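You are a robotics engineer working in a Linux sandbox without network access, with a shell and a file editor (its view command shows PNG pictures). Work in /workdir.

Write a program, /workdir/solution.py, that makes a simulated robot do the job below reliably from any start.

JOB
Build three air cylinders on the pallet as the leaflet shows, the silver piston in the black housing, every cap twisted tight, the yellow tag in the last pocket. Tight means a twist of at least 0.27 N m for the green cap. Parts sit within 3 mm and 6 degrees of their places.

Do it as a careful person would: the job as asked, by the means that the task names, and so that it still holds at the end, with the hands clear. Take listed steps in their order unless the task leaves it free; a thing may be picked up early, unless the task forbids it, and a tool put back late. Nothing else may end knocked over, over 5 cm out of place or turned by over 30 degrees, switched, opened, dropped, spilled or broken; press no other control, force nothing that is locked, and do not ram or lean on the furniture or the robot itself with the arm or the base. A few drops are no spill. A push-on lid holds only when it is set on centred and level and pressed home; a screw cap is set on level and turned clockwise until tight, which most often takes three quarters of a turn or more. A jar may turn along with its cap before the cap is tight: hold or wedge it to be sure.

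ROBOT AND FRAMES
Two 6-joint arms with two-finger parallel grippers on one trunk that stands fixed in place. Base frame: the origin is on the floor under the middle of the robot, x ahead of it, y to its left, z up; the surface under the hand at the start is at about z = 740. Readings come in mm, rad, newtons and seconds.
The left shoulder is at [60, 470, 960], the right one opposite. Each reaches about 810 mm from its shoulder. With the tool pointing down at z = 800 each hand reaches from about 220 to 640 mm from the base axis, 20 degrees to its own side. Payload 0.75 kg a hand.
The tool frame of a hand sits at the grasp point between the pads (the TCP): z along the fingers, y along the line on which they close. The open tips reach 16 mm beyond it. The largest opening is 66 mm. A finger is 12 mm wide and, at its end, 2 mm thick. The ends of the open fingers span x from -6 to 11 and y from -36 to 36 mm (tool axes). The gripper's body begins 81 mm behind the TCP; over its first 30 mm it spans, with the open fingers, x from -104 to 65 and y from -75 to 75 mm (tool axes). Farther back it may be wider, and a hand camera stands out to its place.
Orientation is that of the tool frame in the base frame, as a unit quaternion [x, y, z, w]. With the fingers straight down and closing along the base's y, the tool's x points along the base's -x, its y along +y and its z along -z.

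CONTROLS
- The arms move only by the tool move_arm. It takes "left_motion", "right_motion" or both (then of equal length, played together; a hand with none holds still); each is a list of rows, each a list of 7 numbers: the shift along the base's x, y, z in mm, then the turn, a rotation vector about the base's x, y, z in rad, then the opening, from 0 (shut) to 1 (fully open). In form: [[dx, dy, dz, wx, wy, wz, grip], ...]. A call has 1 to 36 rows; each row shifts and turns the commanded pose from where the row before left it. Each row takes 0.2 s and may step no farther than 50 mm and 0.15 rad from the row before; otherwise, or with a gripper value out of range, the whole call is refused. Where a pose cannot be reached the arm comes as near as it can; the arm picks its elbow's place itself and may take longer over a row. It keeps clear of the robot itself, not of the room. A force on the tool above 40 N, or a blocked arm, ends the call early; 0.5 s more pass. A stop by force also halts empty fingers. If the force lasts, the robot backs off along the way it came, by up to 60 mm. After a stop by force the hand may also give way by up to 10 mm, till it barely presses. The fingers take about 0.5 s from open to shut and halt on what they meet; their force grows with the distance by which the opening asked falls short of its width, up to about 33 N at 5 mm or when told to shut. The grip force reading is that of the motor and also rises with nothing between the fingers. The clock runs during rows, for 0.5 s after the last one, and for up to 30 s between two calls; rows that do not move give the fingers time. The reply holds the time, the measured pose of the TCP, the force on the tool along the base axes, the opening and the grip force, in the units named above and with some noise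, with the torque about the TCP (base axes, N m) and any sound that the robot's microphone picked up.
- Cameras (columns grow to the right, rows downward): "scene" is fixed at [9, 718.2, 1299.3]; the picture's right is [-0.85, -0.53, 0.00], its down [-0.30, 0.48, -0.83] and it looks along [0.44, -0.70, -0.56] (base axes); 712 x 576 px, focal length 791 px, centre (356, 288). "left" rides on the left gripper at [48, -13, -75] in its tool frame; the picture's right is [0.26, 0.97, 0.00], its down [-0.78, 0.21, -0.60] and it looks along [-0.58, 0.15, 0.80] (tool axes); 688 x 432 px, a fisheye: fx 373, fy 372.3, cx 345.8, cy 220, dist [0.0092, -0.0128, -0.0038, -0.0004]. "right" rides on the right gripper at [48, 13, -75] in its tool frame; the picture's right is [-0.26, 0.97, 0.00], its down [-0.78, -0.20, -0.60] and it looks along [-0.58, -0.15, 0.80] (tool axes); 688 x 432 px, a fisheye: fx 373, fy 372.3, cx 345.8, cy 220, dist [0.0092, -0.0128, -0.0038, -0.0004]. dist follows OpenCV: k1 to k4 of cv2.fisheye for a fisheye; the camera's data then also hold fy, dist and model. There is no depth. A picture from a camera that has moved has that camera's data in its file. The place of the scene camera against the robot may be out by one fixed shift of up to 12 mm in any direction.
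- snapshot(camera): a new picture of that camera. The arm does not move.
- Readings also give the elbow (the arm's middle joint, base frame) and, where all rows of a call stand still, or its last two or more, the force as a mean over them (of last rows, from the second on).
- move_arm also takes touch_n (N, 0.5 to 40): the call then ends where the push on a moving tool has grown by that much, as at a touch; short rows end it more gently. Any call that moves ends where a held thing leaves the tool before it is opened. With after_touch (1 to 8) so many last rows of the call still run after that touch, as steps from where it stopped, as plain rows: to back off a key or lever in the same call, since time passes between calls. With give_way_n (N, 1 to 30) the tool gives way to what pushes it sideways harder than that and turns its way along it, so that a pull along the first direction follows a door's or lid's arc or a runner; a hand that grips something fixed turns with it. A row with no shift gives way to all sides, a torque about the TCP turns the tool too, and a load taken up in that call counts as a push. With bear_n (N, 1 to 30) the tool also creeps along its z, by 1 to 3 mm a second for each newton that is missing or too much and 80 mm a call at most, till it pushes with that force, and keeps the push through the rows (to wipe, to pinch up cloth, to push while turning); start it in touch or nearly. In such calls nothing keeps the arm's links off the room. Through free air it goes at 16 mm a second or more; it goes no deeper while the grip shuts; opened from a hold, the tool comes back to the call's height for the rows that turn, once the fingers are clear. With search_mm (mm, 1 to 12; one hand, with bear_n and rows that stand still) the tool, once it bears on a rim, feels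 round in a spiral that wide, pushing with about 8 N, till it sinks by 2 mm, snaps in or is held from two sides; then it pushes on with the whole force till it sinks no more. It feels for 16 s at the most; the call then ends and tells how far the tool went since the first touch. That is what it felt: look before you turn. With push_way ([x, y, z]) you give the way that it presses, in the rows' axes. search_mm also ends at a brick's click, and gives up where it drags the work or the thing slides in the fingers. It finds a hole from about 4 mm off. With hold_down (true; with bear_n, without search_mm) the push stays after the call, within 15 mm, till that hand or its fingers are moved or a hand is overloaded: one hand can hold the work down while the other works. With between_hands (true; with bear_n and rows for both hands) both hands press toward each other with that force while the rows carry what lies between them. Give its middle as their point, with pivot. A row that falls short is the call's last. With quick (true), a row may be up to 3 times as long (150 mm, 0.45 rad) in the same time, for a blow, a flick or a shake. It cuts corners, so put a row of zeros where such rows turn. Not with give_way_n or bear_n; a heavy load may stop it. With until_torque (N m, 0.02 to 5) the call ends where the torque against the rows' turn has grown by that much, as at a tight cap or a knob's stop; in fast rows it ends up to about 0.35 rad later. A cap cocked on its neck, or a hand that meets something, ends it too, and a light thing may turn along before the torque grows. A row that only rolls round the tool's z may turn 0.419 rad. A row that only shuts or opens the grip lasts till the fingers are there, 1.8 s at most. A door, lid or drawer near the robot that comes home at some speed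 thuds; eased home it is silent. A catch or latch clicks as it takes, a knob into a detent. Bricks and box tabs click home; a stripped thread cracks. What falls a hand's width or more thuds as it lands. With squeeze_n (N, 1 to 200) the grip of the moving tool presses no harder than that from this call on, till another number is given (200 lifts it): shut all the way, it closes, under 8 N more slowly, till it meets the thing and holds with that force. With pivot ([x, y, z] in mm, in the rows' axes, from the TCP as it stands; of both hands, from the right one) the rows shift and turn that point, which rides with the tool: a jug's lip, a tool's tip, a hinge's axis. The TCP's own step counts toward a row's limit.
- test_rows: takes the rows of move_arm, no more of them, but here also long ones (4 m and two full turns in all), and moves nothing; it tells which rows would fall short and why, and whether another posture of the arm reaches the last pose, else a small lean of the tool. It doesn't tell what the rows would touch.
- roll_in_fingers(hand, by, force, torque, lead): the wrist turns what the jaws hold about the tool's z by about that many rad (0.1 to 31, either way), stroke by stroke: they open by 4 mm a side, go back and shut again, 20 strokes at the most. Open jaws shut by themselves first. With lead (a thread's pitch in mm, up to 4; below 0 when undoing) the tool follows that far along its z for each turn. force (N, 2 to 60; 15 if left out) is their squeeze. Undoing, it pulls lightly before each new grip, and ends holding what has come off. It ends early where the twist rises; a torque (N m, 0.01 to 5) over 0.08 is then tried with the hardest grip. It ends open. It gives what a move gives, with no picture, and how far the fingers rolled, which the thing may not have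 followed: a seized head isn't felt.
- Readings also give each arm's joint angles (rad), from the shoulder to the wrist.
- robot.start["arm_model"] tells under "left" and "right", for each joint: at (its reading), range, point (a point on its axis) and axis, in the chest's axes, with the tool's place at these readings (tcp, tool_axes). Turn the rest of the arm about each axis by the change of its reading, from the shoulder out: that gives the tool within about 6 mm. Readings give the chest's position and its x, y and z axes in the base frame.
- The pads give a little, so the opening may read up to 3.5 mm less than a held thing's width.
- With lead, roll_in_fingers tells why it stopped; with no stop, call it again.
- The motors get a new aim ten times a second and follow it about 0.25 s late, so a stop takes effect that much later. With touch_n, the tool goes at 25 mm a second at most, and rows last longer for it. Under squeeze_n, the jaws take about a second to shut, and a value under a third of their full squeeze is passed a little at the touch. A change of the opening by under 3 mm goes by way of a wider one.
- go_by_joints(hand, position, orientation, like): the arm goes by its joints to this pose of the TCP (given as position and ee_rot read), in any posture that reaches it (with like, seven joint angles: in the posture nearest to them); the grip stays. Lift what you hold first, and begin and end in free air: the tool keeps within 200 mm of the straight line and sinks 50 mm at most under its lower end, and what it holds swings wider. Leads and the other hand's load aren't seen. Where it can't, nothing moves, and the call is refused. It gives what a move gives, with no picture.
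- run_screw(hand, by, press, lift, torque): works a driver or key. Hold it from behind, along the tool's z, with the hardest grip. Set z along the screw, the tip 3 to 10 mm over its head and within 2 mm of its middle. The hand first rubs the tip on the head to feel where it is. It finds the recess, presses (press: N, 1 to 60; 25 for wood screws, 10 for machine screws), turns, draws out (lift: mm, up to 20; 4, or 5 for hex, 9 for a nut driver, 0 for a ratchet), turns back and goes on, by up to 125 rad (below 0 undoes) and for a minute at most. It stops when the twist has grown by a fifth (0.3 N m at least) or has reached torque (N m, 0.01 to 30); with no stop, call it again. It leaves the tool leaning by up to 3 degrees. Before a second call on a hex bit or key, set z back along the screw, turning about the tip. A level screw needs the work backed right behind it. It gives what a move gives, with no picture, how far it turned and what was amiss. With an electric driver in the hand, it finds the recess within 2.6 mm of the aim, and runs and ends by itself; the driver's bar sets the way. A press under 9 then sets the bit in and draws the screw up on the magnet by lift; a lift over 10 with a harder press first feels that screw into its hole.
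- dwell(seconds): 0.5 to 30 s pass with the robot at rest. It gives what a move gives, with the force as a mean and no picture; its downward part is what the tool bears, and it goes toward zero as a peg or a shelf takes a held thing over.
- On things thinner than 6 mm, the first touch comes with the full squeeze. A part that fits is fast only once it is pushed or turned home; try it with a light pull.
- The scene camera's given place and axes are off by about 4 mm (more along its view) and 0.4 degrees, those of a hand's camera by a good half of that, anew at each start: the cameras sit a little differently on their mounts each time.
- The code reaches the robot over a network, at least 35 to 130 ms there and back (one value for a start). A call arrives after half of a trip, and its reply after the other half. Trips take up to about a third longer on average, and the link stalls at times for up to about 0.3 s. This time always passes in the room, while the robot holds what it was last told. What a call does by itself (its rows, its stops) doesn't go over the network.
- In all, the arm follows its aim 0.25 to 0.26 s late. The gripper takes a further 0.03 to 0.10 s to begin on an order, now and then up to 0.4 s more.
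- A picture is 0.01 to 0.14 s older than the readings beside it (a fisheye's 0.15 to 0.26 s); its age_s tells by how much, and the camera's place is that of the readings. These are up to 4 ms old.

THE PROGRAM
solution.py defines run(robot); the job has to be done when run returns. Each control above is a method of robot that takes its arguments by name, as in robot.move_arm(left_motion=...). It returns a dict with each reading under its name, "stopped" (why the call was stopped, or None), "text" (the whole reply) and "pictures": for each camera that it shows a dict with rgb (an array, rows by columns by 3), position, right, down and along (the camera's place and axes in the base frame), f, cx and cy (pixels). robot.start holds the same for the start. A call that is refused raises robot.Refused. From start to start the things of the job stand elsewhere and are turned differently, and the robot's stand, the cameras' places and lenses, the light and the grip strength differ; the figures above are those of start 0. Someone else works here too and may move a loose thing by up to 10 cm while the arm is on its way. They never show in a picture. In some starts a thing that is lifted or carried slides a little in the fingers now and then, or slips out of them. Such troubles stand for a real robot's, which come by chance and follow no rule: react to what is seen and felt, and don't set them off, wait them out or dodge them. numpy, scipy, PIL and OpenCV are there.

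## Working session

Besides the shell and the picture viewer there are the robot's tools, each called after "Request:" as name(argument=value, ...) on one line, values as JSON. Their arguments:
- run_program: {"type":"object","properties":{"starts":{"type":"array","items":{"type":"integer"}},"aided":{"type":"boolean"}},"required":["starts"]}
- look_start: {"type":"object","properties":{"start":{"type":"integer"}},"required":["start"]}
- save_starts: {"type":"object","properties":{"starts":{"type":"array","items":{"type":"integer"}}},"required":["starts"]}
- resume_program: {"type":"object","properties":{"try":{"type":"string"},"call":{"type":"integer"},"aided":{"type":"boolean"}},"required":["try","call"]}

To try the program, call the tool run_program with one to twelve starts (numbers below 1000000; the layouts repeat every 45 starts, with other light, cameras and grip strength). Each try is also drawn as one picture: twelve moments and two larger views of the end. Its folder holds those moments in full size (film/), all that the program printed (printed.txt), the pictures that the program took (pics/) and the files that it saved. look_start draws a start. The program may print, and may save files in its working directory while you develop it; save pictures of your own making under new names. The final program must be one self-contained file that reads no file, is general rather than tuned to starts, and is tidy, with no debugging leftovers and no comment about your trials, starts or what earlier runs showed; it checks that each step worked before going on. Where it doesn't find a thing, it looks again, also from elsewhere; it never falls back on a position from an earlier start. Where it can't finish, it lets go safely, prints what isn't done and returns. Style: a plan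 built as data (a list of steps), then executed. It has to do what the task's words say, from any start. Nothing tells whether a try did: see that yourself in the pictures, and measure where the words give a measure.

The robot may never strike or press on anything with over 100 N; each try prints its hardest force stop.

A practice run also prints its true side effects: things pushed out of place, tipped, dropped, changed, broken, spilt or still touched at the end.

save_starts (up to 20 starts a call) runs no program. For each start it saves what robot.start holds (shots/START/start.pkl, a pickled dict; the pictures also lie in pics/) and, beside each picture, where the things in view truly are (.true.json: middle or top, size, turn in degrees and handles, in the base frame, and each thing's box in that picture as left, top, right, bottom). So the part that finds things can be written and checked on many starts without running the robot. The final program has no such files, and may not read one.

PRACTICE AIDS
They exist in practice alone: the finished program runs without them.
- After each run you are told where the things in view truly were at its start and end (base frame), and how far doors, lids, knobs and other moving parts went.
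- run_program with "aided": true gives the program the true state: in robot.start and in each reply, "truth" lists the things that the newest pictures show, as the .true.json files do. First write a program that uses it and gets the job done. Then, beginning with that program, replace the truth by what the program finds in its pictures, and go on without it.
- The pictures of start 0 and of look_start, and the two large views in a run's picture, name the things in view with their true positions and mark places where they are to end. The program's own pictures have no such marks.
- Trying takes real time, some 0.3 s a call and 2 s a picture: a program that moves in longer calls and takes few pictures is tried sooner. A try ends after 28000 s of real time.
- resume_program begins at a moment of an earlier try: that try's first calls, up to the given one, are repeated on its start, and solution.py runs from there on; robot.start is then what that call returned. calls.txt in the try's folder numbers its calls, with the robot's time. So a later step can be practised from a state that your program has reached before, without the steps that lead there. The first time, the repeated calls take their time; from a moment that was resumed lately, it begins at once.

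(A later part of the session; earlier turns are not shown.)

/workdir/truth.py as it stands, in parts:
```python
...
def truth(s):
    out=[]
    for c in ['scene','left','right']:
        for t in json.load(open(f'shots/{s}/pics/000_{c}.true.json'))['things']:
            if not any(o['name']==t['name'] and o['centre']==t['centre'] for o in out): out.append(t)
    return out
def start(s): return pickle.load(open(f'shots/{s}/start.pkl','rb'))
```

```bash
cd /workdir && cat src/d_pallet.py src/e_parts.py src/f_room.py; cat dev.py build.sh
```

```text
# ---------------------------------------------------------------------------- the pallet

TABLE, PALLET_TOP, POCKET_DEPTH = 740.0, 775.0, 4.0
POCKET_RADIUS, POCKET_X, POCKET_Y = 20.68, 59.42, 35.03
LABEL_Y, LABEL_HALF = -47.95, (25.1, 6.6)

# The leaflet's pockets, as seen from the pallet's label.
POCKETS = {"back left": (-POCKET_X, POCKET_Y), "back right": (POCKET_X, POCKET_Y),
           "front right": (POCKET_X, -POCKET_Y), "front left": (-POCKET_X, -POCKET_Y)}


def pallet_outline(pockets):
    x, y = LABEL_HALF
    edges = [circle(POCKET_RADIUS, 0, LIGHT, POCKETS[name], 40) for name in pockets]
    for side in (1, -1):
        edges.append(line([-x, LABEL_Y + side * y, 0.7], [x, LABEL_Y + side * y, 0.7], [0, -side, 0], LIGHT, 14))
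        edges.append(line([side * x, LABEL_Y - y, 0.7], [side * x, LABEL_Y + y, 0.7], [-side, 0, 0], LIGHT, 5))
    return np.concatenate(edges)


class Calibration:
    """A Kalman filter that learns both arms' errors and the pallet's pose from views of the pallet.

    An arm has lasting errors in its joints and seat, and passing ones that change with its posture.
    """

    LASTING = np.r_[np.array([1.0, 0.6, 0.6, 2.5, 1.0, 4.0]) * DEG, 2.0, 2.0, 3.0, [0.3 * DEG] * 3]
    PASSING = np.array([0.05, 0.06, 0.09, 0.15, 0.15, 0.15]) * DEG
    ONE_VIEW = spread(0.15, 0.15, 0.15, 0.001, 0.001, 0.001)

    def __init__(self, arms):
        self.arms = arms
        self.slots = {arm.name: 3 + 18 * k + np.arange(18) for k, arm in enumerate(arms)}
        self.joints = {arm.name: arm.joints for arm in arms}
        self.state = np.zeros(39)
        self.covariance = spread(1, 1, 1, *self.LASTING, *self.PASSING, *self.LASTING, *self.PASSING)

    @property
    def pallet(self):
        return pose([*self.state[:2], PALLET_TOP], rot_z(self.state[2]))

    def set_pallet(self, frame, shift, swing):
        self.state[:3] = frame[0, 3], frame[1, 3], yaw_of(frame)
        self.covariance[:3], self.covariance[:, :3] = 0, 0
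        self.loosen_pallet(shift, swing)

    def loosen_pallet(self, shift, swing):
        self.covariance[:3, :3] += spread(shift, shift, swing)

    def errors(self, arm, state):
        own = state[self.slots[arm.name]]
        return np.r_[own[:6] + own[12:], own[6:12]]

    def follow(self, arm):
        """Lets the passing errors fade by how far the joints have gone since the last view."""
        slots = self.slots[arm.name][12:]
        kept = np.ones(39)
        kept[slots] = np.exp(-abs(arm.joints - self.joints[arm.name]) / 0.6)
        self.joints[arm.name] = arm.joints
        self.state *= kept
        self.covariance *= np.outer(kept, kept)
        self.covariance[slots, slots] += self.PASSING ** 2 * (1 - kept[slots] ** 2)
        arm.errors = self.errors(arm, self.state)

    def seen_pallet(self, arm, state):
        """Where the pallet would show in the present view if this state were the true one."""
        truly = arm.correction(arm.joints, self.errors(arm, state))
        return arm.correction(arm.joints) @ inverse(truly) @ pose([*state[:2], PALLET_TOP], rot_z(state[2]))

    def learn(self, arm, view, outline, start=None, least=30):
        """Fits the pallet in the view and takes the result in. Returns the fit, or None if it is poor."""
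        expected = self.pallet
        slopes = np.stack([twist_between(expected, self.seen_pallet(arm, self.state + 1e-5 * axis)) / 1e-5
                           for axis in np.eye(39)], 1)
        lever = np.eye(6)
        lever[:3, 3:] = np.cross(np.eye(3), expected[:3, 3] - arm.tool[:3, 3]).T
        doubt = slopes @ self.covariance @ slopes.T + lever @ self.ONE_VIEW @ lever.T
        blur = np.sqrt(np.trace(doubt[:3, :3])) * view.pixels_per_mm(expected[:3, 3])
        reaches = [reach for reach in (14, 9, 6) if reach < 4 * blur] + [4, 3, 2.5]
        fit = fit_outline([view], lambda eye: outline, expected, doubt, reaches, start=start)
        if fit.matched < least or fit.share < 0.5:
            return None
        weight = np.linalg.inv(doubt)
        gain = self.covariance @ slopes.T @ weight
        state = self.state
        for _ in range(3):
            state = self.state + gain @ (twist_between(self.seen_pallet(arm, state), fit.frame)
                                         + slopes @ (state - self.state))
        self.state = state
        self.covariance -= gain @ (doubt - fit.covariance) @ gain.T
        for each in self.arms:
            each.errors = self.errors(each, self.state)
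        view.camera = arm.tool @ arm.mount
        return fit


# ---------------------------------------------------------------------------- the parts
# A part's frame has its origin in the middle of its foot and its z along its axis.

RADIUS, HOUSING_HEIGHT, TUBE_HEIGHT, CAP_HEIGHT, CAP_PLATE = 19.9, 25.0, 23.0, 8.0, 3.6
THIRD = 120 * DEG


def thrice(outline):
    """The outline and its copies at each third of a turn."""
    copies = [outline.copy() for _ in range(3)]
    for k, copy in enumerate(copies):
        copy[:, :3] = copy[:, :3] @ rot_z(k * THIRD).T
    return np.concatenate(copies)


def housing_outline(eye, bore, shine, contrast):
    """The silhouette, the rim's inner edge and the tube's top; the ledges are left out by the fit."""
    return np.concatenate([drum(eye, RADIUS, 0, HOUSING_HEIGHT, contrast, 60), circle(16.9, HOUSING_HEIGHT, shine),
                           circle(bore + 1.85, TUBE_HEIGHT, -shine, count=36),
                           circle(bore, TUBE_HEIGHT, shine, count=36)])


def cap_outline(eye):
    return np.concatenate([drum(eye, RADIUS - 0.1, CAP_HEIGHT - CAP_PLATE, CAP_HEIGHT, -GREEN, 72)])


def piston_outline(eye, radius, change):
    head, rod = drum(eye, radius, 0, 3, change, 40), drum(eye, 3.6, 3, 21, change, 16)
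    return np.concatenate([head[~crosses(eye, head, 4.1, 3, 21)], rod[~crosses(eye, rod, radius + 0.5, 0, 3)]])


# ---------------------------------------------------------------------------- room to move

def box_corners(x, y, z):
    return np.array(list(itertools.product(x, y, z)), float)


class Hull:
    """A convex body, as points along its edges and as its bounding planes."""

    def __init__(self, corners, step=7.0):
        hull = ConvexHull(corners)
        edges = {tuple(sorted(pair)) for face in hull.simplices for pair in itertools.combinations(face, 2)}
        self.planes = hull.equations
        self.points = np.concatenate([np.linspace(corners[a], corners[b], int(2 + norm(corners[a] - corners[b]) / step))
                                      for a, b in edges])

    def distance(self, points):
        return (points @ self.planes[:, :3].T + self.planes[:, 3]).max(1).min()


@functools.lru_cache(None)
def hand_hulls(side, opening):
    """The fingers, their seats, the rail, the motor, both cameras and the wrist, in the tool's frame."""
    seat = box_corners((-20, 20), (0, 28), (-78, -58))
    fingers = [Hull(body, 4.0) for part in (FINGER_BODY, FINGER_ROOT, seat) for body in on_both_fingers(part, opening)]
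    rail = np.r_[box_corners((-18, 18), (-75, 75), (-101, -78)), box_corners((-33, 33), (-30, 30), (-101, -78))]
    bodies = [rail, box_corners((-60, 15), (-16, 16), (-137, -100)), box_corners((-110, -58), (-25, 25), (-142, -100)),
              box_corners((30, 65), (-24 * side, -2 * side), (-96, -73)), box_corners((-35, 35), (-35, 35), (-230, -140))]
    return fingers + [Hull(body, 12.0) for body in bodies]


@functools.lru_cache(None)
def hand_points(side, opening):
    return np.concatenate([hull.points for hull in hand_hulls(side, opening)])


@dataclass
class Block:
    """Something that stands in the way: an upright box with rounded corners, or a cylinder."""
    centre: np.ndarray
    top: float
    radius: float = 0.0
    half: tuple = (0.0, 0.0)
    yaw: float = 0.0

    def distance(self, points):
        beyond = abs((points[:, :2] - self.centre[:2]) @ rot_z(self.yaw)[:2, :2]) - self.half
        aside = norm(np.maximum(beyond, 0)) + np.minimum(beyond.max(1), 0) - self.radius
        above = points[:, 2] - self.top
        return (np.hypot(np.maximum(aside, 0), np.maximum(above, 0)) + np.minimum(np.maximum(aside, above), 0)).min()
"""development harness: records calls, can fast-forward through a recorded try"""
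import pickle, glob, os, sys, time, numpy as np, cv2
np.set_printoptions(precision=2,suppress=True,linewidth=200)
_log=None
def log(*a):
    global _log
    if _log is None: _log=open('log.txt','w')
    print(*a,file=_log,flush=True)
def pack(r):
    r=dict(r); r.pop('text',None) if not r.get('stopped') else None
    if r.get('pictures'): r['pictures']={k:{**p,'rgb':cv2.imencode('.png',np.asarray(p['rgb']))[1]} for k,p in r['pictures'].items()}
    return r
def unpack(r):
    r=dict(r); r.setdefault('text','')
    if r.get('pictures'): r['pictures']={k:{**p,'rgb':cv2.imdecode(p['rgb'],1)} for k,p in r['pictures'].items()}
    return r
def records(run):
    out=[]; f=open(f'/workdir/runs/{run}/rec.pkl','rb')
    while True:
        try: out.append(pickle.load(f))
        except Exception: return out
class End(BaseException): pass
class Rec:
    class Refused(Exception): pass
    def __init__(s,robot,replay=None,save=True):
        s.robot=robot; s.n=0; s.f=open('rec.pkl','wb') if save else None; s.old=[]
        if robot is not None: s.Refused=robot.Refused
        if replay: s.old=records(replay[0])[:replay[1]+1]; s.start=unpack(s.old[0][2])
        else: s.start=robot.start
        s.last=s.start; s.truth=s.start.get('truth'); s.put('start',{},s.start)
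    def put(s,n,k,r):
        if s.f: pickle.dump((n,k,pack(r)),s.f); s.f.flush()
    def __getattr__(s,name):
        def call(**k):
            s.n+=1
            if s.n<len(s.old):
                if s.old[s.n][0]!=name: log('REPLAY MISMATCH',s.n,name,s.old[s.n][0]); raise End()
                r=unpack(s.old[s.n][2]); k=s.old[s.n][1]
            elif s.robot is None: raise End()
            else: r=getattr(s.robot,name)(**k)
            s.put(name,k,r); s.truth=r.get('truth',s.truth)
            if 'time' in r: s.last=r
            return r
        return call
def ticket(tag):
    """a different small number for each try that runs with this tag"""
    os.makedirs('/workdir/tickets',exist_ok=True)
    for i in range(1000):
        try: os.close(os.open(f'/workdir/tickets/{tag}_{i}',os.O_CREAT|os.O_EXCL)); return i
        except FileExistsError: pass
#!/bin/bash
# usage: build.sh extra.py  -> solution.py = src + extra
cd /workdir; cat src/*.py $1 > solution.py; cat src/*.py > lib.py
```

```bash
cd /workdir && cat exp24.py; echo ------; cat exp.py; echo -----; cat exp10.py
```

```text
import sys; sys.path.insert(0,'/workdir')
import dev; from dev import log
REPLAY=('017_start11',71)
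red=lambda eye: housing_outline(eye,10.5,np.array([1.,0,0]),-RED)
def run(robot):
    robot=dev.Rec(robot,REPLAY); L,R=Arm(robot,'left'),Arm(robot,'right'); cal=Calibration([L,R]); L.other,R.other=R,L
    T={}
    for t in robot.start['truth']: T.setdefault(t['name'],[]).append(t)
    pal=T['assembly pallet'][0]; cal.set_pallet(pose(pal['centre'],rot_z(pal['yaw']*DEG)),1,0.01)
    free=list(POCKETS)
    def at(arm,p,lean,dh=0):
        return pose(np.array(p,float)-tool_axes(arm.bearing(p)+dh*DEG,lean*DEG)@TIP,tool_axes(arm.bearing(p)+dh*DEG,lean*DEG))
    def look(arm,learn=True):
        cal.follow(arm); v=arm.look(); arm.hide_fingers(v)
        if learn:
            f=cal.learn(arm,v,pallet_outline(free)); log(robot.n,'look',arm.name,f and (f.matched,f.shown),cal.state[:3],arm.errors[:6]/DEG,arm.errors[6:9])
        return v
    def state(arm,what=''): log(robot.n,what,arm.name,'tip',carry(arm.tool,TIP),'hl',np.array(heading_and_lean(arm.tool))/DEG,'w',arm.opening,robot.last[arm.name+'_finger_force'],'F',arm.force,'M',arm.moment,robot.last['stopped'])
    def go(arm,*t,**k):
        arm.move(*t,**k); e=twist_between(t[-1],arm.tool); log(robot.n,'go',e[:3],e[3:]/DEG)
    def truth(*names):
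        for t in robot.truth:
            if any(n in t['name'] for n in names) and (abs(t['centre'][2]-790)<25 or 'pallet' in t['name']): log('   truth',t['name'],t['centre'],t.get('yaw'),t.get('tilt'),t['foot_top_z'])
    for a in(L,R): go(a,at(a,[280,330*a.side,980],0),rest=1)
    c=cal.pallet[:3,3]
    for a in(R,L):
        vs=[a.look()]; go(a,at(a,c+[-40,30*a.side,130],10),rest=1); vs.append(a.look()); log(a.find_fingers(vs),a.mount[:3,3])
        look(a)
        for d,l,dh in(([-60,10*a.side,80],15,35*a.side),([-20,50*a.side,70],5,-30*a.side)):
            go(a,at(a,c+d,l,dh),rest=1); look(a)
        if a is R: go(a,at(a,[380,-260,900],10))
    def up(arm): return shifted(arm.tool,[0,0,max(0,880-arm.tool[2,3])])
    def lower(arm,point,z,**k):
        path=arm.sink(point,z); arm.drive(arm.course(path),path[-1],**k)
    def pick(arm,p,lean,opening,dh=0,fit=None,**k):
        t=at(arm,p,lean,dh); arm.grip=opening/66
        go(arm,up(arm),shifted(t,[0,0,100]),shifted(t,[0,0,35]),rest=1); v=look(arm)
        if fit: p=fit(v); t=at(arm,p,lean,dh)
        go(arm,arm.hover(t,12)); n=robot.n; ok=arm.line_up(TIP,np.array(p,float),0.7); log('line up',ok,robot.n-n)
        lower(arm,TIP,p[2]); log('pick error',carry(arm.tool,TIP)-p); look(arm,False)
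        arm.set_opening(0,**k); state(arm,'shut'); g=arm.tool
        go(arm,shifted(arm.tool,[0,0,15]),shifted(t,[0,0,70]),step=15,rest=1); state(arm,'lifted'); look(arm,False)
        return g
    def insert(arm,held,goal,depth,lean,dh=0,refit=None,press=3):
        # goal: pose of the part's foot at first contact
        def tool(): 
            ax=tool_axes(arm.bearing(goal[:3,3])+dh*DEG,lean*DEG); z=ax@held[:3,2]; ax=turn(np.cross(z,UP))@ax
            return pose(goal[:3,3]-ax@held[:3,3],ax)
        go(arm,shifted(tool(),[0,0,60]),shifted(tool(),[0,0,25]),rest=1); v=look(arm,False)
        if refit: held,goal=refit(v,held,goal)
        go(arm,arm.hover(tool(),6),step=8); n=robot.n; ok=arm.line_up(held[:3,3],goal[:3,3],0.4); log('line up',ok,robot.n-n)
        look(arm,False)
        path=arm.sink(held[:3,3],goal[2,3]-1.5); 
        last=arm.forward(path[-1]); path+=[arm.backward(x) for x in stretch(last,shifted(last,[0,0,1.5-depth-press]),3)]
        arm.send(arm.course(path)); state(arm,'down'); log('foot',carry(arm.tool,held[:3,3])-goal[:3,3]); look(arm,False); look(L if arm is R else R,False)
        return held,goal
    def release(arm,opening):
        arm.set_opening(opening); state(arm,'open'); go(arm,shifted(arm.tool,[0,0,35]),step=10,rest=1); v=look(arm,False); look(L if arm is R else R,False); return v
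    def show(what,f): log(what,f.frame[:3,3],'tilt %.1f'%(tilt_of(f.frame)/DEG),f.matched,f.shown)
    pk=lambda: carry(cal.pallet,[*POCKETS['back left'],0]); log('pocket',pk())
    K=dev.ticket('cap17'); log('TICKET',K)
    H=pose([*T['red housing'][0]['centre'][:2],740])
    def moved(v):
        t=[t for t in robot.truth if t['name']=='red housing']
        if t: H[:2,3]=t[0]['centre'][:2]
        return [*H[:2,3],753]
    g=pick(L,[*H[:2,3],753],10,60,fit=moved)
    def refit(outline,target=None,L=L):
        def f(v,held,goal):
            a=fit_outline([v],outline,L.tool@held,spread(1.5,1.5,0.7,.02,.02,.001),(8,5,3,2.5)); show('held',a); log(' moved',a.frame[:3,3]-(L.tool@held)[:3,3])
            if target is None:
                v.hide(carry(a.frame,np.r_[circle(21,0,ANY,count=8)[:,0],circle(21,25,ANY,count=8)[:,0]]),3); h=inverse(L.tool)@a.frame
                log(cal.learn(L,v,pallet_outline(free))); return h,pose(pk())
            return inverse(L.tool)@a.frame,goal
        return f
    insert(L,inverse(g)@H,pose(pk()),4,10,refit=refit(red)); truth('red'); v=release(L,55); truth('red','pallet'); free.remove('back left')
    def housing(v):
        f=fit_outline([v],red,pose(pk()-[0,0,4]),spread(1,1,.3,.002,.002,.001),(6,4,3,2.5)); show('housing',f); return f.frame
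    H=housing(v); hy=[t for t in robot.truth if t['name']=='red housing'][0]['yaw']
    C=pose([*T['green cap'][0]['centre'][:2],761]); cy=T['green cap'][0]['yaw']
    def capfit(v):
        f=fit_outline([v],cap_outline,C,spread(1,1,.3,.002,.002,.001),(6,4,3,2.5)); show('cap',f); C[:]=f.frame; return C[:3,3]+[0,0,6.6]
    g=pick(L,C[:3,3]+[0,0,6.6],0,56,dh=-16,fit=capfit)
    dh=wrap(hy+60-cy+(heading_and_lean(g)[0]-L.bearing(pk()))/DEG-30,120)+30; log('yaws',hy,cy,'dh',dh)
    def both(v,held,goal):
        held,goal=refit(cap_outline,1)(v,held,goal); v.hide(carry(L.tool@held,np.r_[circle(21,4,ANY,count=12)[:,0],circle(21,8,ANY,count=12)[:,0]]),3)
        return held,shifted(housing(v),[0,0,25])
    held,goal=insert(L,inverse(g)@C,shifted(H,[0,0,25]),4.4,0,dh=dh,refit=both,press=2); truth('green','red')
    KJ=np.array([60,245,280,40,100,10.])
    def bearing_on(arm,read,point,force,moment=np.zeros(3),way=0.):
        q=arm.backward(read); f=lambda q: arm.forward(q)@pose(point)
        J=np.stack([twist_between(f(q),f(q+1e-5*e))/1e-5 for e in np.eye(6)],1); J[:3]/=1000
        return arm.aim(q+J.T@np.r_[force,moment]/KJ,way)
    def theta():
        d={t['name']:t for t in robot.truth if abs(t['centre'][2]-790)<12 or 'pallet' in t['name']}
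        try: log('      THETA',wrap(d['red housing']['yaw']+60-d['green cap']['yaw']-30,120)+30,'housing',d['red housing']['centre'],d['red housing']['yaw'],d['red housing']['tilt'],'pallet',d['assembly pallet']['centre'],d['assembly pallet']['yaw'])
        except KeyError: log('      not seen',list(d))
    release(L,52); theta(); arm=L; c=goal[:3,3]+[0,0,4]
    def set_on(dh,off=0,opening=31.5):
        nonlocal c
        point=np.array([3.6+off,0,16.55]); ax=tool_axes(arm.bearing(c)+dh*DEG,0); arm.grip=opening/66
        go(arm,shifted(arm.tool,[0,0,max(0,810+16-arm.tool[2,3])]),pose(c+[0,0,25]-ax@point,ax),rest=1); v=look(arm,False)
        f=fit_outline([v],cap_outline,pose(c-[0,0,8]),spread(3,3,.3,.002,.002,.001),(14,9,6,4,3,2.5)); show('cap',f); c=f.frame[:3,3]+[0,0,8]
        go(arm,arm.hover(pose(c-ax@point,ax),6),step=8); log('line up',arm.line_up(point,c,0.7)); lower(arm,point,c[2]); log('error',carry(arm.tool,point)-c)
        return point
    def stroke(point,N,angle,side=(0,0),moment=(0,0),torque=None):
        start=arm.read; cc=carry(start,point); B=rot_z(heading_and_lean(start)[0]); W=lambda a: (rot_z(a)@B@[*side,-N],rot_z(a)@B@[*moment,0])
        log('STROKE',N,angle,side,moment,torque)
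        st=arm.send([bearing_on(arm,start,point,W(0)[0]*k,W(0)[1]*k) for k in(0.4,0.8,1)],rest=1); state(arm,'pressed')
        if not st:
            st=arm.send([bearing_on(arm,spun(start,cc,a),point,*W(a)) for a in -np.arange(4,angle+1,4)*DEG],**({'until_torque':torque} if torque else {})); state(arm,'twist'); log('   shift',carry(arm.read,point)-cc,'dq',1000*(arm.backward(arm.command)-arm.backward(arm.read)))
            if st: log(st)
            if st and 'measured one' not in st: arm.command=bearing_on(arm,arm.read,point,*W(0))
        look(arm,False); theta()
        end=arm.read; arm.send([arm.aim(arm.backward(end))])
        return st
    p=set_on(110)
    log('N',robot.n)
    P=np.array([8.6,0,16.55])
    def set_tips(arm,h,lean,opening,o=np.zeros(3),first=False,look_again=True):
        nonlocal c
        ax=tool_axes(h*DEG,lean*DEG); arm.grip=opening/66
        up=shifted(arm.tool,[0,0,max(0,812-carry(arm.tool,P)[2])])
        go(arm,up,*([pose(c+o+[0,0,70]-ax@P,ax)] if first else []),pose(c+o+[0,0,25]-ax@P,ax),rest=1); v=look(arm,False)
        f=fit_outline([v],cap_outline,pose(c-[0,0,8]),spread(3,3,.3,.002,.002,.001),(14,9,6,4,3,2.5)); show('cap',f); c=f.frame[:3,3]+[0,0,8]
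        go(arm,arm.hover(pose(c+o-ax@P,ax),6),step=8); n=robot.n; log('line up',arm.line_up(P,c+o,1.0,4),robot.n-n); lower(arm,P,c[2]); log('error',carry(arm.tool,P)-c-o)
    def stroke(arm,N,angle,T,step):
        start=arm.read; cc=carry(start,P); log('STROKE',N,angle,T,step)
        st=arm.send([bearing_on(arm,start,P,[0,0,-N*k]) for k in(0.4,0.8,1)],rest=1); state(arm,'pressed')
        before=start; lean=heading_and_lean(start)[1]
        for a in -np.arange(0,angle+1,step)*DEG:
            if st: break
            want=spun(start,cc,a); q=arm.backward(bearing_on(arm,want,P,[0,0,-N],[0,0,-T]))
            q[5]=arm.backward(arm.read)[5]+arm.backward(want)[5]-arm.backward(before)[5]-arm.side*T*np.cos(lean)/10; before=want
            st=arm.send([arm.forward(q)]); B=rot_z(heading_and_lean(arm.read)[0])
            log('   %3.0f'%(a/DEG),'hl',np.array(heading_and_lean(arm.tool))/DEG,'roll %.2f'%(np.arcsin(arm.tool[2,1])/DEG),'tau6 %.2f'%(arm.moment@arm.read[:3,2]),'F',arm.force@B,'M',arm.moment@B,'shift',(carry(arm.read,P)-cc)@B,'dq',np.round(1000*(arm.backward(arm.command)-arm.backward(arm.read))),st or '')
        arm.send([arm.aim(arm.backward(arm.read))]); look(arm,False); theta()
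    set_tips(L,-5,40,31,first=True); stroke(L,18,72,0.08,12)
    go(L,shifted(L.tool,[0,0,20]),step=10); ax=tool_axes(-62*DEG,53*DEG); go(L,pose(c+[-30,60,40]-ax@P,ax))
    go(R,shifted(pose(c,tool_axes(60*DEG,53*DEG)),[-50,-70,100]))
    for T in(0.25,0.35,0.35):
        fw=rot_z(-66*DEG)[:,0]
        set_tips(R,58,53,0,14*fw); set_tips(L,-66,53,30,-3*fw); r0=R.read
        R.send([bearing_on(R,r0,P,[0,0,-28*k]) for k in(0.4,0.8,1)],rest=2); state(R,'presser')
        stroke(L,28,21,T,3); state(R,'presser')
        R.send([bearing_on(R,R.read,P,[0,0,-3])]); go(L,shifted(L.tool,[0,0,20]),step=10); go(L,shifted(L.tool,[-20,50,10]))
    go(R,shifted(R.tool,[0,0,40]),step=10); look(R,False); theta()
------
import sys; sys.path.insert(0,'/workdir')
import dev; from dev import log
REPLAY=('017_start11',71)
red=lambda eye: housing_outline(eye,10.5,np.array([1.,0,0]),-RED)
def run(robot):
    robot=dev.Rec(robot,REPLAY); L,R=Arm(robot,'left'),Arm(robot,'right'); cal=Calibration([L,R]); L.other,R.other=R,L
    T={}
    for t in robot.start['truth']: T.setdefault(t['name'],[]).append(t)
    pal=T['assembly pallet'][0]; cal.set_pallet(pose(pal['centre'],rot_z(pal['yaw']*DEG)),1,0.01)
    free=list(POCKETS)
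    def at(arm,p,lean,dh=0):
        return pose(np.array(p,float)-tool_axes(arm.bearing(p)+dh*DEG,lean*DEG)@TIP,tool_axes(arm.bearing(p)+dh*DEG,lean*DEG))
    def look(arm,learn=True):
        cal.follow(arm); v=arm.look(); arm.hide_fingers(v)
        if learn:
            f=cal.learn(arm,v,pallet_outline(free)); log(robot.n,'look',arm.name,f and (f.matched,f.shown),cal.state[:3],arm.errors[:6]/DEG,arm.errors[6:9])
        return v
    def state(arm,what=''): log(robot.n,what,arm.name,'tip',carry(arm.tool,TIP),'hl',np.array(heading_and_lean(arm.tool))/DEG,'w',arm.opening,robot.last[arm.name+'_finger_force'],'F',arm.force,'M',arm.moment,robot.last['stopped'])
    def go(arm,*t,**k):
        arm.move(*t,**k); e=twist_between(t[-1],arm.tool); log(robot.n,'go',e[:3],e[3:]/DEG)
    def truth(*names):
        for t in robot.truth:
            if any(n in t['name'] for n in names) and (abs(t['centre'][2]-790)<25 or 'pallet' in t['name']): log('   truth',t['name'],t['centre'],t.get('yaw'),t.get('tilt'),t['foot_top_z'])
    for a in(L,R): go(a,at(a,[280,330*a.side,980],0),rest=1)
    c=cal.pallet[:3,3]
    for a in(R,L):
        vs=[a.look()]; go(a,at(a,c+[-40,30*a.side,130],10),rest=1); vs.append(a.look()); log(a.find_fingers(vs),a.mount[:3,3])
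        look(a)
        for d,l,dh in(([-60,10*a.side,80],15,35*a.side),([-20,50*a.side,70],5,-30*a.side)):
            go(a,at(a,c+d,l,dh),rest=1); look(a)
        if a is R: go(a,at(a,[380,-260,900],10))
    def up(arm): return shifted(arm.tool,[0,0,max(0,880-arm.tool[2,3])])
    def lower(arm,point,z,**k):
        path=arm.sink(point,z); arm.drive(arm.course(path),path[-1],**k)
    def pick(arm,p,lean,opening,dh=0,fit=None,**k):
        t=at(arm,p,lean,dh); arm.grip=opening/66
        go(arm,up(arm),shifted(t,[0,0,100]),shifted(t,[0,0,35]),rest=1); v=look(arm)
        if fit: p=fit(v); t=at(arm,p,lean,dh)
        go(arm,arm.hover(t,12)); n=robot.n; ok=arm.line_up(TIP,np.array(p,float),0.7); log('line up',ok,robot.n-n)
        lower(arm,TIP,p[2]); log('pick error',carry(arm.tool,TIP)-p); look(arm,False)
        arm.set_opening(0,**k); state(arm,'shut'); g=arm.tool
        go(arm,shifted(arm.tool,[0,0,15]),shifted(t,[0,0,70]),step=15,rest=1); state(arm,'lifted'); look(arm,False)
        return g
    def insert(arm,held,goal,depth,lean,dh=0,refit=None,press=3):
        # goal: pose of the part's foot at first contact
        def tool(): 
            ax=tool_axes(arm.bearing(goal[:3,3])+dh*DEG,lean*DEG); z=ax@held[:3,2]; ax=turn(np.cross(z,UP))@ax
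            return pose(goal[:3,3]-ax@held[:3,3],ax)
        go(arm,shifted(tool(),[0,0,60]),shifted(tool(),[0,0,25]),rest=1); v=look(arm,False)
        if refit: held,goal=refit(v,held,goal)
        go(arm,arm.hover(tool(),6),step=8); n=robot.n; ok=arm.line_up(held[:3,3],goal[:3,3],0.4); log('line up',ok,robot.n-n)
        look(arm,False)
        path=arm.sink(held[:3,3],goal[2,3]-1.5); 
        last=arm.forward(path[-1]); path+=[arm.backward(x) for x in stretch(last,shifted(last,[0,0,1.5-depth-press]),3)]
        arm.send(arm.course(path)); state(arm,'down'); log('foot',carry(arm.tool,held[:3,3])-goal[:3,3]); look(arm,False); look(L if arm is R else R,False)
        return held,goal
    def release(arm,opening):
        arm.set_opening(opening); state(arm,'open'); go(arm,shifted(arm.tool,[0,0,35]),step=10,rest=1); v=look(arm,False); look(L if arm is R else R,False); return v
    def show(what,f): log(what,f.frame[:3,3],'tilt %.1f'%(tilt_of(f.frame)/DEG),f.matched,f.shown)
    pk=lambda: carry(cal.pallet,[*POCKETS['back left'],0]); log('pocket',pk())
    K=dev.ticket('cap17'); log('TICKET',K)
    H=pose([*T['red housing'][0]['centre'][:2],740])
    def moved(v):
        t=[t for t in robot.truth if t['name']=='red housing']
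        if t: H[:2,3]=t[0]['centre'][:2]
        return [*H[:2,3],753]
    g=pick(L,[*H[:2,3],753],10,60,fit=moved)
    def refit(outline,target=None,L=L):
        def f(v,held,goal):
            a=fit_outline([v],outline,L.tool@held,spread(1.5,1.5,0.7,.02,.02,.001),(8,5,3,2.5)); show('held',a); log(' moved',a.frame[:3,3]-(L.tool@held)[:3,3])
            if target is None:
                v.hide(carry(a.frame,np.r_[circle(21,0,ANY,count=8)[:,0],circle(21,25,ANY,count=8)[:,0]]),3); h=inverse(L.tool)@a.frame
                log(cal.learn(L,v,pallet_outline(free))); return h,pose(pk())
            return inverse(L.tool)@a.frame,goal
        return f
    insert(L,inverse(g)@H,pose(pk()),4,10,refit=refit(red)); truth('red'); v=release(L,55); truth('red','pallet'); free.remove('back left')
    def housing(v):
        f=fit_outline([v],red,pose(pk()-[0,0,4]),spread(1,1,.3,.002,.002,.001),(6,4,3,2.5)); show('housing',f); return f.frame
    H=housing(v); hy=[t for t in robot.truth if t['name']=='red housing'][0]['yaw']
    C=pose([*T['green cap'][0]['centre'][:2],761]); cy=T['green cap'][0]['yaw']
    def capfit(v):
        f=fit_outline([v],cap_outline,C,spread(1,1,.3,.002,.002,.001),(6,4,3,2.5)); show('cap',f); C[:]=f.frame; return C[:3,3]+[0,0,6.6]
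    g=pick(L,C[:3,3]+[0,0,6.6],0,56,dh=-16,fit=capfit)
    dh=wrap(hy+60-cy+(heading_and_lean(g)[0]-L.bearing(pk()))/DEG-30,120)+30; log('yaws',hy,cy,'dh',dh)
    def both(v,held,goal):
        held,goal=refit(cap_outline,1)(v,held,goal); v.hide(carry(L.tool@held,np.r_[circle(21,4,ANY,count=12)[:,0],circle(21,8,ANY,count=12)[:,0]]),3)
        return held,shifted(housing(v),[0,0,25])
    held,goal=insert(L,inverse(g)@C,shifted(H,[0,0,25]),4.4,0,dh=dh,refit=both,press=2); truth('green','red')
    KJ=np.array([60,245,280,40,100,10.])
    def bearing_on(arm,read,point,force,moment=np.zeros(3),way=0.):
        q=arm.backward(read); f=lambda q: arm.forward(q)@pose(point)
        J=np.stack([twist_between(f(q),f(q+1e-5*e))/1e-5 for e in np.eye(6)],1); J[:3]/=1000
        return arm.aim(q+J.T@np.r_[force,moment]/KJ,way)
    def theta():
        d={t['name']:t for t in robot.truth if abs(t['centre'][2]-790)<12 or 'pallet' in t['name']}
        try: log('      THETA',wrap(d['red housing']['yaw']+60-d['green cap']['yaw']-30,120)+30,'housing',d['red housing']['centre'],d['red housing']['yaw'],d['red housing']['tilt'],'pallet',d['assembly pallet']['centre'],d['assembly pallet']['yaw'])
        except KeyError: log('      not seen',list(d))
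    release(L,52); theta(); arm=L; c=goal[:3,3]+[0,0,4]
    def set_on(dh,off=0,opening=31.5):
        nonlocal c
        point=np.array([3.6+off,0,16.55]); ax=tool_axes(arm.bearing(c)+dh*DEG,0); arm.grip=opening/66
        go(arm,shifted(arm.tool,[0,0,max(0,810+16-arm.tool[2,3])]),pose(c+[0,0,25]-ax@point,ax),rest=1); v=look(arm,False)
        f=fit_outline([v],cap_outline,pose(c-[0,0,8]),spread(3,3,.3,.002,.002,.001),(14,9,6,4,3,2.5)); show('cap',f); c=f.frame[:3,3]+[0,0,8]
        go(arm,arm.hover(pose(c-ax@point,ax),6),step=8); log('line up',arm.line_up(point,c,0.7)); lower(arm,point,c[2]); log('error',carry(arm.tool,point)-c)
        return point
    def stroke(point,N,angle,side=(0,0),moment=(0,0),torque=None):
        start=arm.read; cc=carry(start,point); B=rot_z(heading_and_lean(start)[0]); W=lambda a: (rot_z(a)@B@[*side,-N],rot_z(a)@B@[*moment,0])
        log('STROKE',N,angle,side,moment,torque)
        st=arm.send([bearing_on(arm,start,point,W(0)[0]*k,W(0)[1]*k) for k in(0.4,0.8,1)],rest=1); state(arm,'pressed')
        if not st:
            st=arm.send([bearing_on(arm,spun(start,cc,a),point,*W(a)) for a in -np.arange(4,angle+1,4)*DEG],**({'until_torque':torque} if torque else {})); state(arm,'twist'); log('   shift',carry(arm.read,point)-cc,'dq',1000*(arm.backward(arm.command)-arm.backward(arm.read)))
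            if st: log(st)
            if st and 'measured one' not in st: arm.command=bearing_on(arm,arm.read,point,*W(0))
        pass
        end=arm.read; arm.send([arm.aim(arm.backward(end))])
        return st
    p=set_on(110)
    log('N',robot.n)
    P=np.array([8.6,0,16.55])
    def set_tips(arm,h,lean,opening,o=np.zeros(3),first=False,look_again=True):
        nonlocal c
        ax=tool_axes(h*DEG,lean*DEG); arm.grip=opening/66
        up=shifted(arm.tool,[0,0,max(0,812-carry(arm.tool,P)[2])])
        go(arm,up,*([pose(c+o+[0,0,70]-ax@P,ax)] if first else []),pose(c+o+[0,0,25]-ax@P,ax),rest=1); v=look(arm,False)
        f=fit_outline([v],cap_outline,pose(c-[0,0,8]),spread(3,3,.3,.002,.002,.001),(14,9,6,4,3,2.5)); show('cap',f); c=f.frame[:3,3]+[0,0,8]
        go(arm,arm.hover(pose(c+o-ax@P,ax),6),step=8); n=robot.n; log('line up',arm.line_up(P,c+o,1.0,4),robot.n-n); lower(arm,P,c[2]); log('error',carry(arm.tool,P)-c-o)
    def stroke(arm,N,angle,T,step):
        start=arm.read; cc=carry(start,P); log('STROKE',N,angle,T,step)
        st=arm.send([bearing_on(arm,start,P,[0,0,-N*k]) for k in(0.4,0.8,1)],rest=1); state(arm,'pressed')
        before=start; lean=heading_and_lean(start)[1]
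        for a in -np.arange(0,angle+1,step)*DEG:
            if st: break
            want=spun(start,cc,a); q=arm.backward(bearing_on(arm,want,P,[0,0,-N],[0,0,-T]))
            q[5]=arm.backward(arm.read)[5]+arm.backward(want)[5]-arm.backward(before)[5]-arm.side*T*np.cos(lean)/10; before=want
            st=arm.send([arm.forward(q)]); B=rot_z(heading_and_lean(arm.read)[0])
            log('   %3.0f'%(a/DEG),'hl',np.array(heading_and_lean(arm.tool))/DEG,'roll %.2f'%(np.arcsin(arm.tool[2,1])/DEG),'tau6 %.2f'%(arm.moment@arm.read[:3,2]),'F',arm.force@B,'M',arm.moment@B,'shift',(carry(arm.read,P)-cc)@B,'dq',np.round(1000*(arm.backward(arm.command)-arm.backward(arm.read))),st or '')
        arm.send([arm.aim(arm.backward(arm.read))]); pass
    go(L,shifted(L.tool,[0,0,40]),step=10); c=np.array([415,15,775.]); L.grip=30/66
    for h,lean in((-66,53),(-66,45),(-66,35),(-66,20),(-36,53),(-36,20),(-90,53)):
        ax=tool_axes(h*DEG,lean*DEG); log('=====',h,lean,L.backward(pose(c-ax@P,ax)))
        go(L,shifted(L.tool,[0,0,8]),pose(c+[0,0,15]-ax@P,ax),rest=1); lower(L,P,775); stroke(L,28,15,0.35,3)
-----
import sys; sys.path.insert(0,'/workdir')
import dev; from dev import log
REPLAY=None
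red=lambda eye: housing_outline(eye,10.5,np.array([1.,0,0]),-RED)
def run(robot):
    robot=dev.Rec(robot,REPLAY); L,R=Arm(robot,'left'),Arm(robot,'right'); cal=Calibration([L,R])
    T={}
    for t in robot.start['truth']: T.setdefault(t['name'],[]).append(t)
    pal=T['assembly pallet'][0]; cal.set_pallet(pose(pal['centre'],rot_z(pal['yaw']*DEG)),1,0.01)
    free=list(POCKETS)
    def at(arm,p,lean,dh=0):
        return pose(np.array(p,float)-tool_axes(arm.bearing(p)+dh*DEG,lean*DEG)@TIP,tool_axes(arm.bearing(p)+dh*DEG,lean*DEG))
    def look(arm,learn=True):
        cal.follow(arm); v=arm.look(); arm.hide_fingers(v)
        if learn:
            f=cal.learn(arm,v,pallet_outline(free)); log(robot.n,'look',arm.name,f and (f.matched,f.shown),cal.state[:3],arm.errors[:6]/DEG,arm.errors[6:9])
        return v
    def state(arm,what=''): log(robot.n,what,arm.name,'tip',carry(arm.tool,TIP),'hl',np.array(heading_and_lean(arm.tool))/DEG,'w',arm.opening,robot.last[arm.name+'_finger_force'],'F',arm.force,'M',arm.moment,robot.last['stopped'])
    def go(arm,*t,**k):
        arm.move(*t,**k); e=twist_between(t[-1],arm.tool); log(robot.n,'go',e[:3],e[3:]/DEG)
    def truth(*names):
        for t in robot.truth:
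            if any(n in t['name'] for n in names) and (abs(t['centre'][2]-790)<25 or 'pallet' in t['name']): log('   truth',t['name'],t['centre'],t.get('yaw'),t.get('tilt'),t['foot_top_z'])
    for a in(L,R): go(a,at(a,[280,330*a.side,980],0),rest=1)
    c=cal.pallet[:3,3]
    for a in(R,L):
        vs=[a.look()]; go(a,at(a,c+[-40,30*a.side,130],10),rest=1); vs.append(a.look()); log(a.find_fingers(vs),a.mount[:3,3])
        look(a)
        for d,l,dh in(([-60,10*a.side,80],15,35*a.side),([-20,50*a.side,70],5,-30*a.side)):
            go(a,at(a,c+d,l,dh),rest=1); look(a)
        if a is R: go(a,at(a,[380,-260,900],10))
    def up(arm): return shifted(arm.tool,[0,0,max(0,880-arm.tool[2,3])])
    def lower(arm,point,z,**k):
        path=arm.sink(point,z); arm.drive(arm.course(path),path[-1],**k)
    def pick(arm,p,lean,opening,dh=0,fit=None,**k):
        t=at(arm,p,lean,dh); arm.grip=opening/66
        go(arm,up(arm),shifted(t,[0,0,100]),shifted(t,[0,0,35]),rest=1); v=look(arm)
        if fit: p=fit(v); t=at(arm,p,lean,dh)
        go(arm,arm.hover(t,12)); n=robot.n; ok=arm.line_up(TIP,np.array(p,float),0.7); log('line up',ok,robot.n-n)
        lower(arm,TIP,p[2]); log('pick error',carry(arm.tool,TIP)-p); look(arm,False)
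        arm.set_opening(0,**k); state(arm,'shut'); g=arm.tool
        go(arm,shifted(arm.tool,[0,0,15]),shifted(t,[0,0,70]),step=15,rest=1); state(arm,'lifted'); look(arm,False)
        return g
    def insert(arm,held,goal,depth,lean,dh=0,refit=None,press=3):
        # goal: pose of the part's foot at first contact
        def tool(): 
            ax=tool_axes(arm.bearing(goal[:3,3])+dh*DEG,lean*DEG); z=ax@held[:3,2]; ax=turn(np.cross(z,UP))@ax
            return pose(goal[:3,3]-ax@held[:3,3],ax)
        go(arm,shifted(tool(),[0,0,60]),shifted(tool(),[0,0,25]),rest=1); v=look(arm,False)
        if refit: held,goal=refit(v,held,goal)
        go(arm,arm.hover(tool(),6),step=8); n=robot.n; ok=arm.line_up(held[:3,3],goal[:3,3],0.4); log('line up',ok,robot.n-n)
        look(arm,False)
        path=arm.sink(held[:3,3],goal[2,3]-1.5); 
        last=arm.forward(path[-1]); path+=[arm.backward(x) for x in stretch(last,shifted(last,[0,0,1.5-depth-press]),3)]
        arm.send(arm.course(path)); state(arm,'down'); log('foot',carry(arm.tool,held[:3,3])-goal[:3,3]); look(arm,False); look(L if arm is R else R,False)
        return held,goal
    def release(arm,opening):
        arm.set_opening(opening); state(arm,'open'); go(arm,shifted(arm.tool,[0,0,35]),step=10,rest=1); v=look(arm,False); look(L if arm is R else R,False); return v
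    def show(what,f): log(what,f.frame[:3,3],'tilt %.1f'%(tilt_of(f.frame)/DEG),f.matched,f.shown)
    pk=lambda: carry(cal.pallet,[*POCKETS['back left'],0]); log('pocket',pk())
    H=pose([*T['red housing'][0]['centre'][:2],740])
    g=pick(L,[*H[:2,3],753],10,60); 
    go(R,at(R,pk()+[-12,-72,25],55,10),rest=1)
    def refit(outline,target=None,L=L):
        def f(v,held,goal):
            a=fit_outline([v],outline,L.tool@held,spread(1.5,1.5,0.7,.02,.02,.001),(8,5,3,2.5)); show('held',a); log(' moved',a.frame[:3,3]-(L.tool@held)[:3,3])
            if target is None:
                v.hide(carry(a.frame,np.r_[circle(21,0,ANY,count=8)[:,0],circle(21,25,ANY,count=8)[:,0]]),3); h=inverse(L.tool)@a.frame
                log(cal.learn(L,v,pallet_outline(free))); return h,pose(pk())
            return inverse(L.tool)@a.frame,goal
        return f
    insert(L,inverse(g)@H,pose(pk()),4,10,refit=refit(red)); truth('red'); v=release(L,55); truth('red','pallet'); free.remove('back left')
    def housing(v):
        f=fit_outline([v],red,pose(pk()-[0,0,4]),spread(1,1,.3,.002,.002,.001),(6,4,3,2.5)); show('housing',f); return f.frame
    H=housing(v)
    P=pose([*T['black piston'][1]['centre'][:2],740]); log(P[:3,3])
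    go(L,up(L),at(L,pk()+[-80,150,95],20)); go(R,at(R,pk()+[-12,-102,95],35,10))
    g=pick(R,[*P[:2,3],755],27,28); go(R,up(R))
    insert(R,inverse(g)@P,shifted(H,[0,0,23]),11,27,refit=refit(lambda e:piston_outline(e,9.5,LIGHT),1,R),press=0); truth('piston','red'); v=release(R,16); truth('piston','red'); H=housing(v)
    go(R,at(R,pk()+[-52,-132,95],35,10))
    P=pose([*T['bronze spring'][0]['centre'][:2],740]); log(P[:3,3])
    g=pick(L,[*P[:2,3],752],10,32)
    insert(L,inverse(g)@P,shifted(H,[0,0,23]),7,10,press=0); truth('spring','piston','red'); v=release(L,22); truth('spring','piston','red'); H=housing(v)
```

```bash
cd /workdir && cat show.py truth.py replay.py mont.py; ls runs; ls runs/010_start11 | head -20; ls start0/pics; cat start0/pics/000_scene.true.json 2>/dev/null | head -c 3000
```

```text
"""show.py run n1 n2 ... : montage of the pictures taken by these calls"""
import sys,dev,numpy as np; from mont import *
def pics(run,ns):
    R=dev.records(run); out=[]
    for n in ns:
        r=dev.unpack(R[n][2]); out+=[(f'{n} {k}',p['rgb'][...,::-1].copy()) for k,p in r.get('pictures',{}).items()]
    return out
if __name__=='__main__':
    a=sys.argv[2:]; z=a[0]=='z'; a=a[z:]
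    P=pics(sys.argv[1],[int(x) for x in a])
    if z: mont([crop(p,340,135,125,2,1.15,0.75) for l,p in P],'v/a.png',3,1,[l for l,p in P])
    else: mont([p for l,p in P],'v/a.png',2 if len(P)<7 else 3,1 if len(P)<7 else 0.75,[l for l,p in P])
import json,pickle,numpy as np
def truth(s):
    out=[]
    for c in ['scene','left','right']:
        for t in json.load(open(f'shots/{s}/pics/000_{c}.true.json'))['things']:
            if not any(o['name']==t['name'] and o['centre']==t['centre'] for o in out): out.append(t)
    return out
def start(s): return pickle.load(open(f'shots/{s}/start.pkl','rb'))
"""offline replay of a run: returns the views taken, with calibrated cameras"""
import sys,os,re,pickle,numpy as np,dev
def replay(run,src=None,quiet=True,hook=None):
    code=open(src or f'/workdir/runs/{run}/solution.py').read()
    g={'__name__':'sol'}; import types; m=types.ModuleType('sol'); sys.modules['sol']=m; g=m.__dict__
    exec(compile(code,'sol','exec'),g)
    R=dev.Rec; holder={}
    def Rec(robot,rep=None,save=True):
        holder['r']=R(None,(run,10**6),False); return holder['r']
    views=[]; look=g['Arm'].look
    def spy(self,*a,**k):
        v=look(self,*a,**k); v.n=holder['r'].n; v.arm=self.name; v.truth=holder['r'].truth; v.mount=self.mount.copy(); v.opening=self.opening; v.joints=self.joints; views.append(v); return v
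    g['Arm'].look=spy; dev.Rec=Rec; cwd=os.getcwd(); os.chdir('/tmp')
    if hook: hook(g)
    try: g['run'](None)
    except dev.End: pass
    finally: dev.Rec=R; os.chdir(cwd)
    return views,g
import sys,cv2,numpy as np
def mont(files,out,cols=3,scale=1.0,labels=None):
    ims=[]
    for i,f in enumerate(files):
        im=cv2.imread(f) if isinstance(f,str) else f.copy()
        if scale!=1: im=cv2.resize(im,None,fx=scale,fy=scale,interpolation=cv2.INTER_AREA if scale<1 else cv2.INTER_CUBIC)
        if labels: cv2.putText(im,str(labels[i]),(5,18),0,0.6,(0,255,255),2)
        ims.append(im)
    h=max(i.shape[0] for i in ims); w=max(i.shape[1] for i in ims)
    rows=(len(ims)+cols-1)//cols
    M=np.zeros((rows*h,cols*w,3),np.uint8)
    for i,im in enumerate(ims):
        M[i//cols*h:i//cols*h+im.shape[0],i%cols*w:i%cols*w+im.shape[1]]=im
    cv2.imwrite(out,M)
def crop(f,cx,cy,r,k=5,gain=1.0,gamma=1.0):
    im=cv2.imread(f) if isinstance(f,str) else f
    im=cv2.copyMakeBorder(im,r,r,r,r,cv2.BORDER_CONSTANT)[int(cy):int(cy)+2*r,int(cx):int(cx)+2*r]
    im=cv2.resize(im,None,fx=k,fy=k,interpolation=cv2.INTER_CUBIC)
    return np.clip(255*(im/255*gain)**gamma,0,255).astype(np.uint8)
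004_start0
005_start11
005_start56
006_start11
007_start11
008_start0
008_start11
008_start56
009_start0
009_start11
010_start11
011_start11
012_start11
013_start101
013_start11
013_start146
013_start56
014_start101
014_start11
014_start146
014_start191
014_start236
014_start56
015_start101
015_start11
015_start56
016_start101
016_start11
016_start146
016_start191
016_start236
016_start56
017_start101
017_start11
017_start146
017_start191
017_start236
017_start56
018_start11
019_start11
020_start11
021_start11
022_start11
023_start11
024_start11
025_start11
calls.txt
film
film.png
log.txt
pics
printed.txt
rec.pkl
solution.py
000_left.json
000_left.png
000_right.json
000_right.png
000_scene.json
000_scene.png
```

View /workdir/start0/pics/000_scene.png

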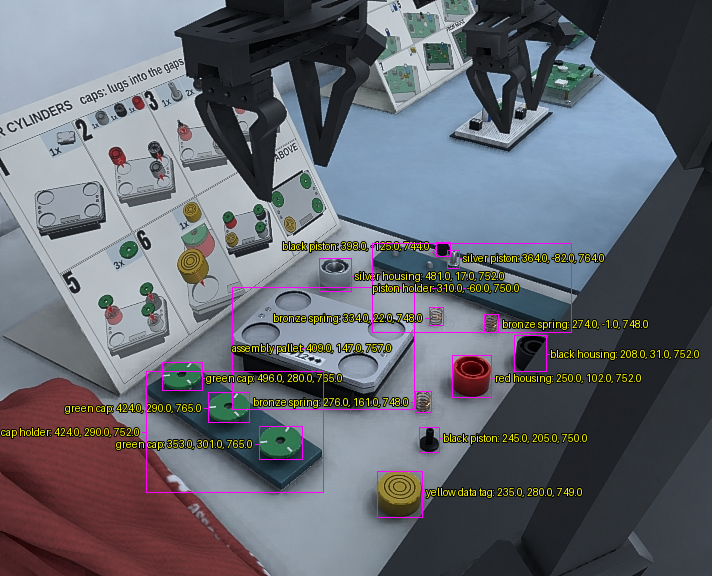

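```bash
cd /workdir && cat pair.py | head -60; python3 -c "
from truth import *
import collections
c=collections.Counter()
for s in range(45):
    for t in truth(s): c[t['name']]+=1
print(c)
for t in truth(11):
    if t['name'] not in ('green cap','bronze spring','black piston'): print(t)
st=start(11); print(st['arm_model']['left']['range'])
"
```

```text
from lib import *
np.set_printoptions(precision=0,suppress=True,linewidth=250)
def holder(h,l,c=np.zeros(3),low=776.5):
    ax=tool_axes(h,l); corner=np.array([8.6 if l>0 else -1.4,0,16.55]); 
    p=np.r_[c[:2],low]+rot_z(h)[:,0]*np.sign(l)*3
    return pose(p-ax@corner,ax)
def twister(h,l,c=np.zeros(3)):
    ax=tool_axes(h,l); return pose(np.r_[c[:2],800]-ax@[8.6 if l>0 else -1.4,0,16.55],ax)
def apart(sa,oa,A,sb,ob,B):
    d=[]
    for (s1,o1,X,s2,o2,Y) in((sa,oa,A,sb,ob,B),(sb,ob,B,sa,oa,A)):
        P=hand_points(s1,o1); P=carry(inverse(Y)@X,P); d+=[h.distance(P) for h in hand_hulls(s2,o2)]
    return min(d)
if __name__=='__main__':
  D=np.arange(0,360,15)
  print('holder=right, twister=left; cols = twister heading - holder heading'); print('        ',D.astype(float))
  for lh in(40,45,50,55,62,-35,-40):
    for lt in(-45,-35,-25,-15,-1,15,30,45,55):
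        A=holder(0,lh*DEG); row=[]
        for d in D:
            B=twister(d*DEG,lt*DEG); ang=np.arccos(A[:3,2]@B[:3,2])/DEG
            row.append(apart(-1,40,A,1,33,B) if ang>62 else -99)
        if max(row)>5: print('%4d %4d'%(lh,lt),' '.join('%4d'%r if r>-99 else '   .' for r in row))
Counter({'bronze spring': 135, 'green cap': 135, 'black piston': 90, 'assembly pallet': 45, 'red housing': 45, 'black housing': 45, 'silver piston': 45, 'silver housing': 45, 'yellow data tag': 45, 'cap holder': 45, 'piston holder': 41, 'red t-shirt': 3, 'white breadboard': 1})
{'name': 'assembly pallet', 'centre': [430.0, 10.0, 757.0], 'size': [172.0, 128.0, 35.0], 'yaw': -90.0, 'tilt': 0, 'foot_top_z': [740.0, 775.0], 'box': [267, 289, 363, 380]}
{'name': 'red housing', 'centre': [329.0, -8.0, 752.0], 'size': [40.0, 40.0, 25.0], 'yaw': 13.0, 'tilt': 0, 'foot_top_z': [740.0, 765.0], 'box': [375, 316, 403, 346]}
{'name': 'black housing', 'centre': [229.0, -65.0, 752.0], 'size': [40.0, 40.0, 25.0], 'yaw': -88.0, 'tilt': 0, 'foot_top_z': [740.0, 765.0], 'box': [441, 295, 468, 323]}
{'name': 'silver piston', 'centre': [456.0, -130.0, 764.0], 'size': [15.0, 15.0, 21.0], 'yaw': 48.0, 'tilt': 0, 'foot_top_z': [754.0, 775.0], 'box': [305, 268, 315, 282]}
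{'name': 'silver housing', 'centre': [265.0, 58.0, 752.0], 'size': [40.0, 40.0, 25.0], 'yaw': -74.0, 'tilt': 0, 'foot_top_z': [740.0, 765.0], 'box': [420, 347, 451, 380]}
{'name': 'yellow data tag', 'centre': [253.0, 171.0, 749.0], 'size': [40.0, 40.0, 18.0], 'yaw': -92.0, 'tilt': 0, 'foot_top_z': [740.0, 758.0], 'box': [433, 411, 467, 445]}
{'name': 'cap holder', 'centre': [401.0, 181.0, 752.0], 'size': [56.0, 200.0, 25.0], 'yaw': -86.0, 'tilt': 0, 'foot_top_z': [740.0, 765.0], 'box': [245, 409, 413, 454]}
{'name': 'red t-shirt', 'centre': [483.0, 368.0, 764.0], 'corners': [[646.0, 473.0, 745.0], [254.0, 406.0, 779.0], [245.0, 357.0, 755.0], [612.0, 270.0, 785.0]], 'top_z': 820.0, 'box': [44, 455, 478, 576]}
[[-3.05433, 3.05433], [-1.81514, 1.22173], [0.0, 0.0], [0.03491, 3.10669], [-3.05433, 3.05433], [-1.8326, 2.19911], [-3.05433, 3.05433]]
```

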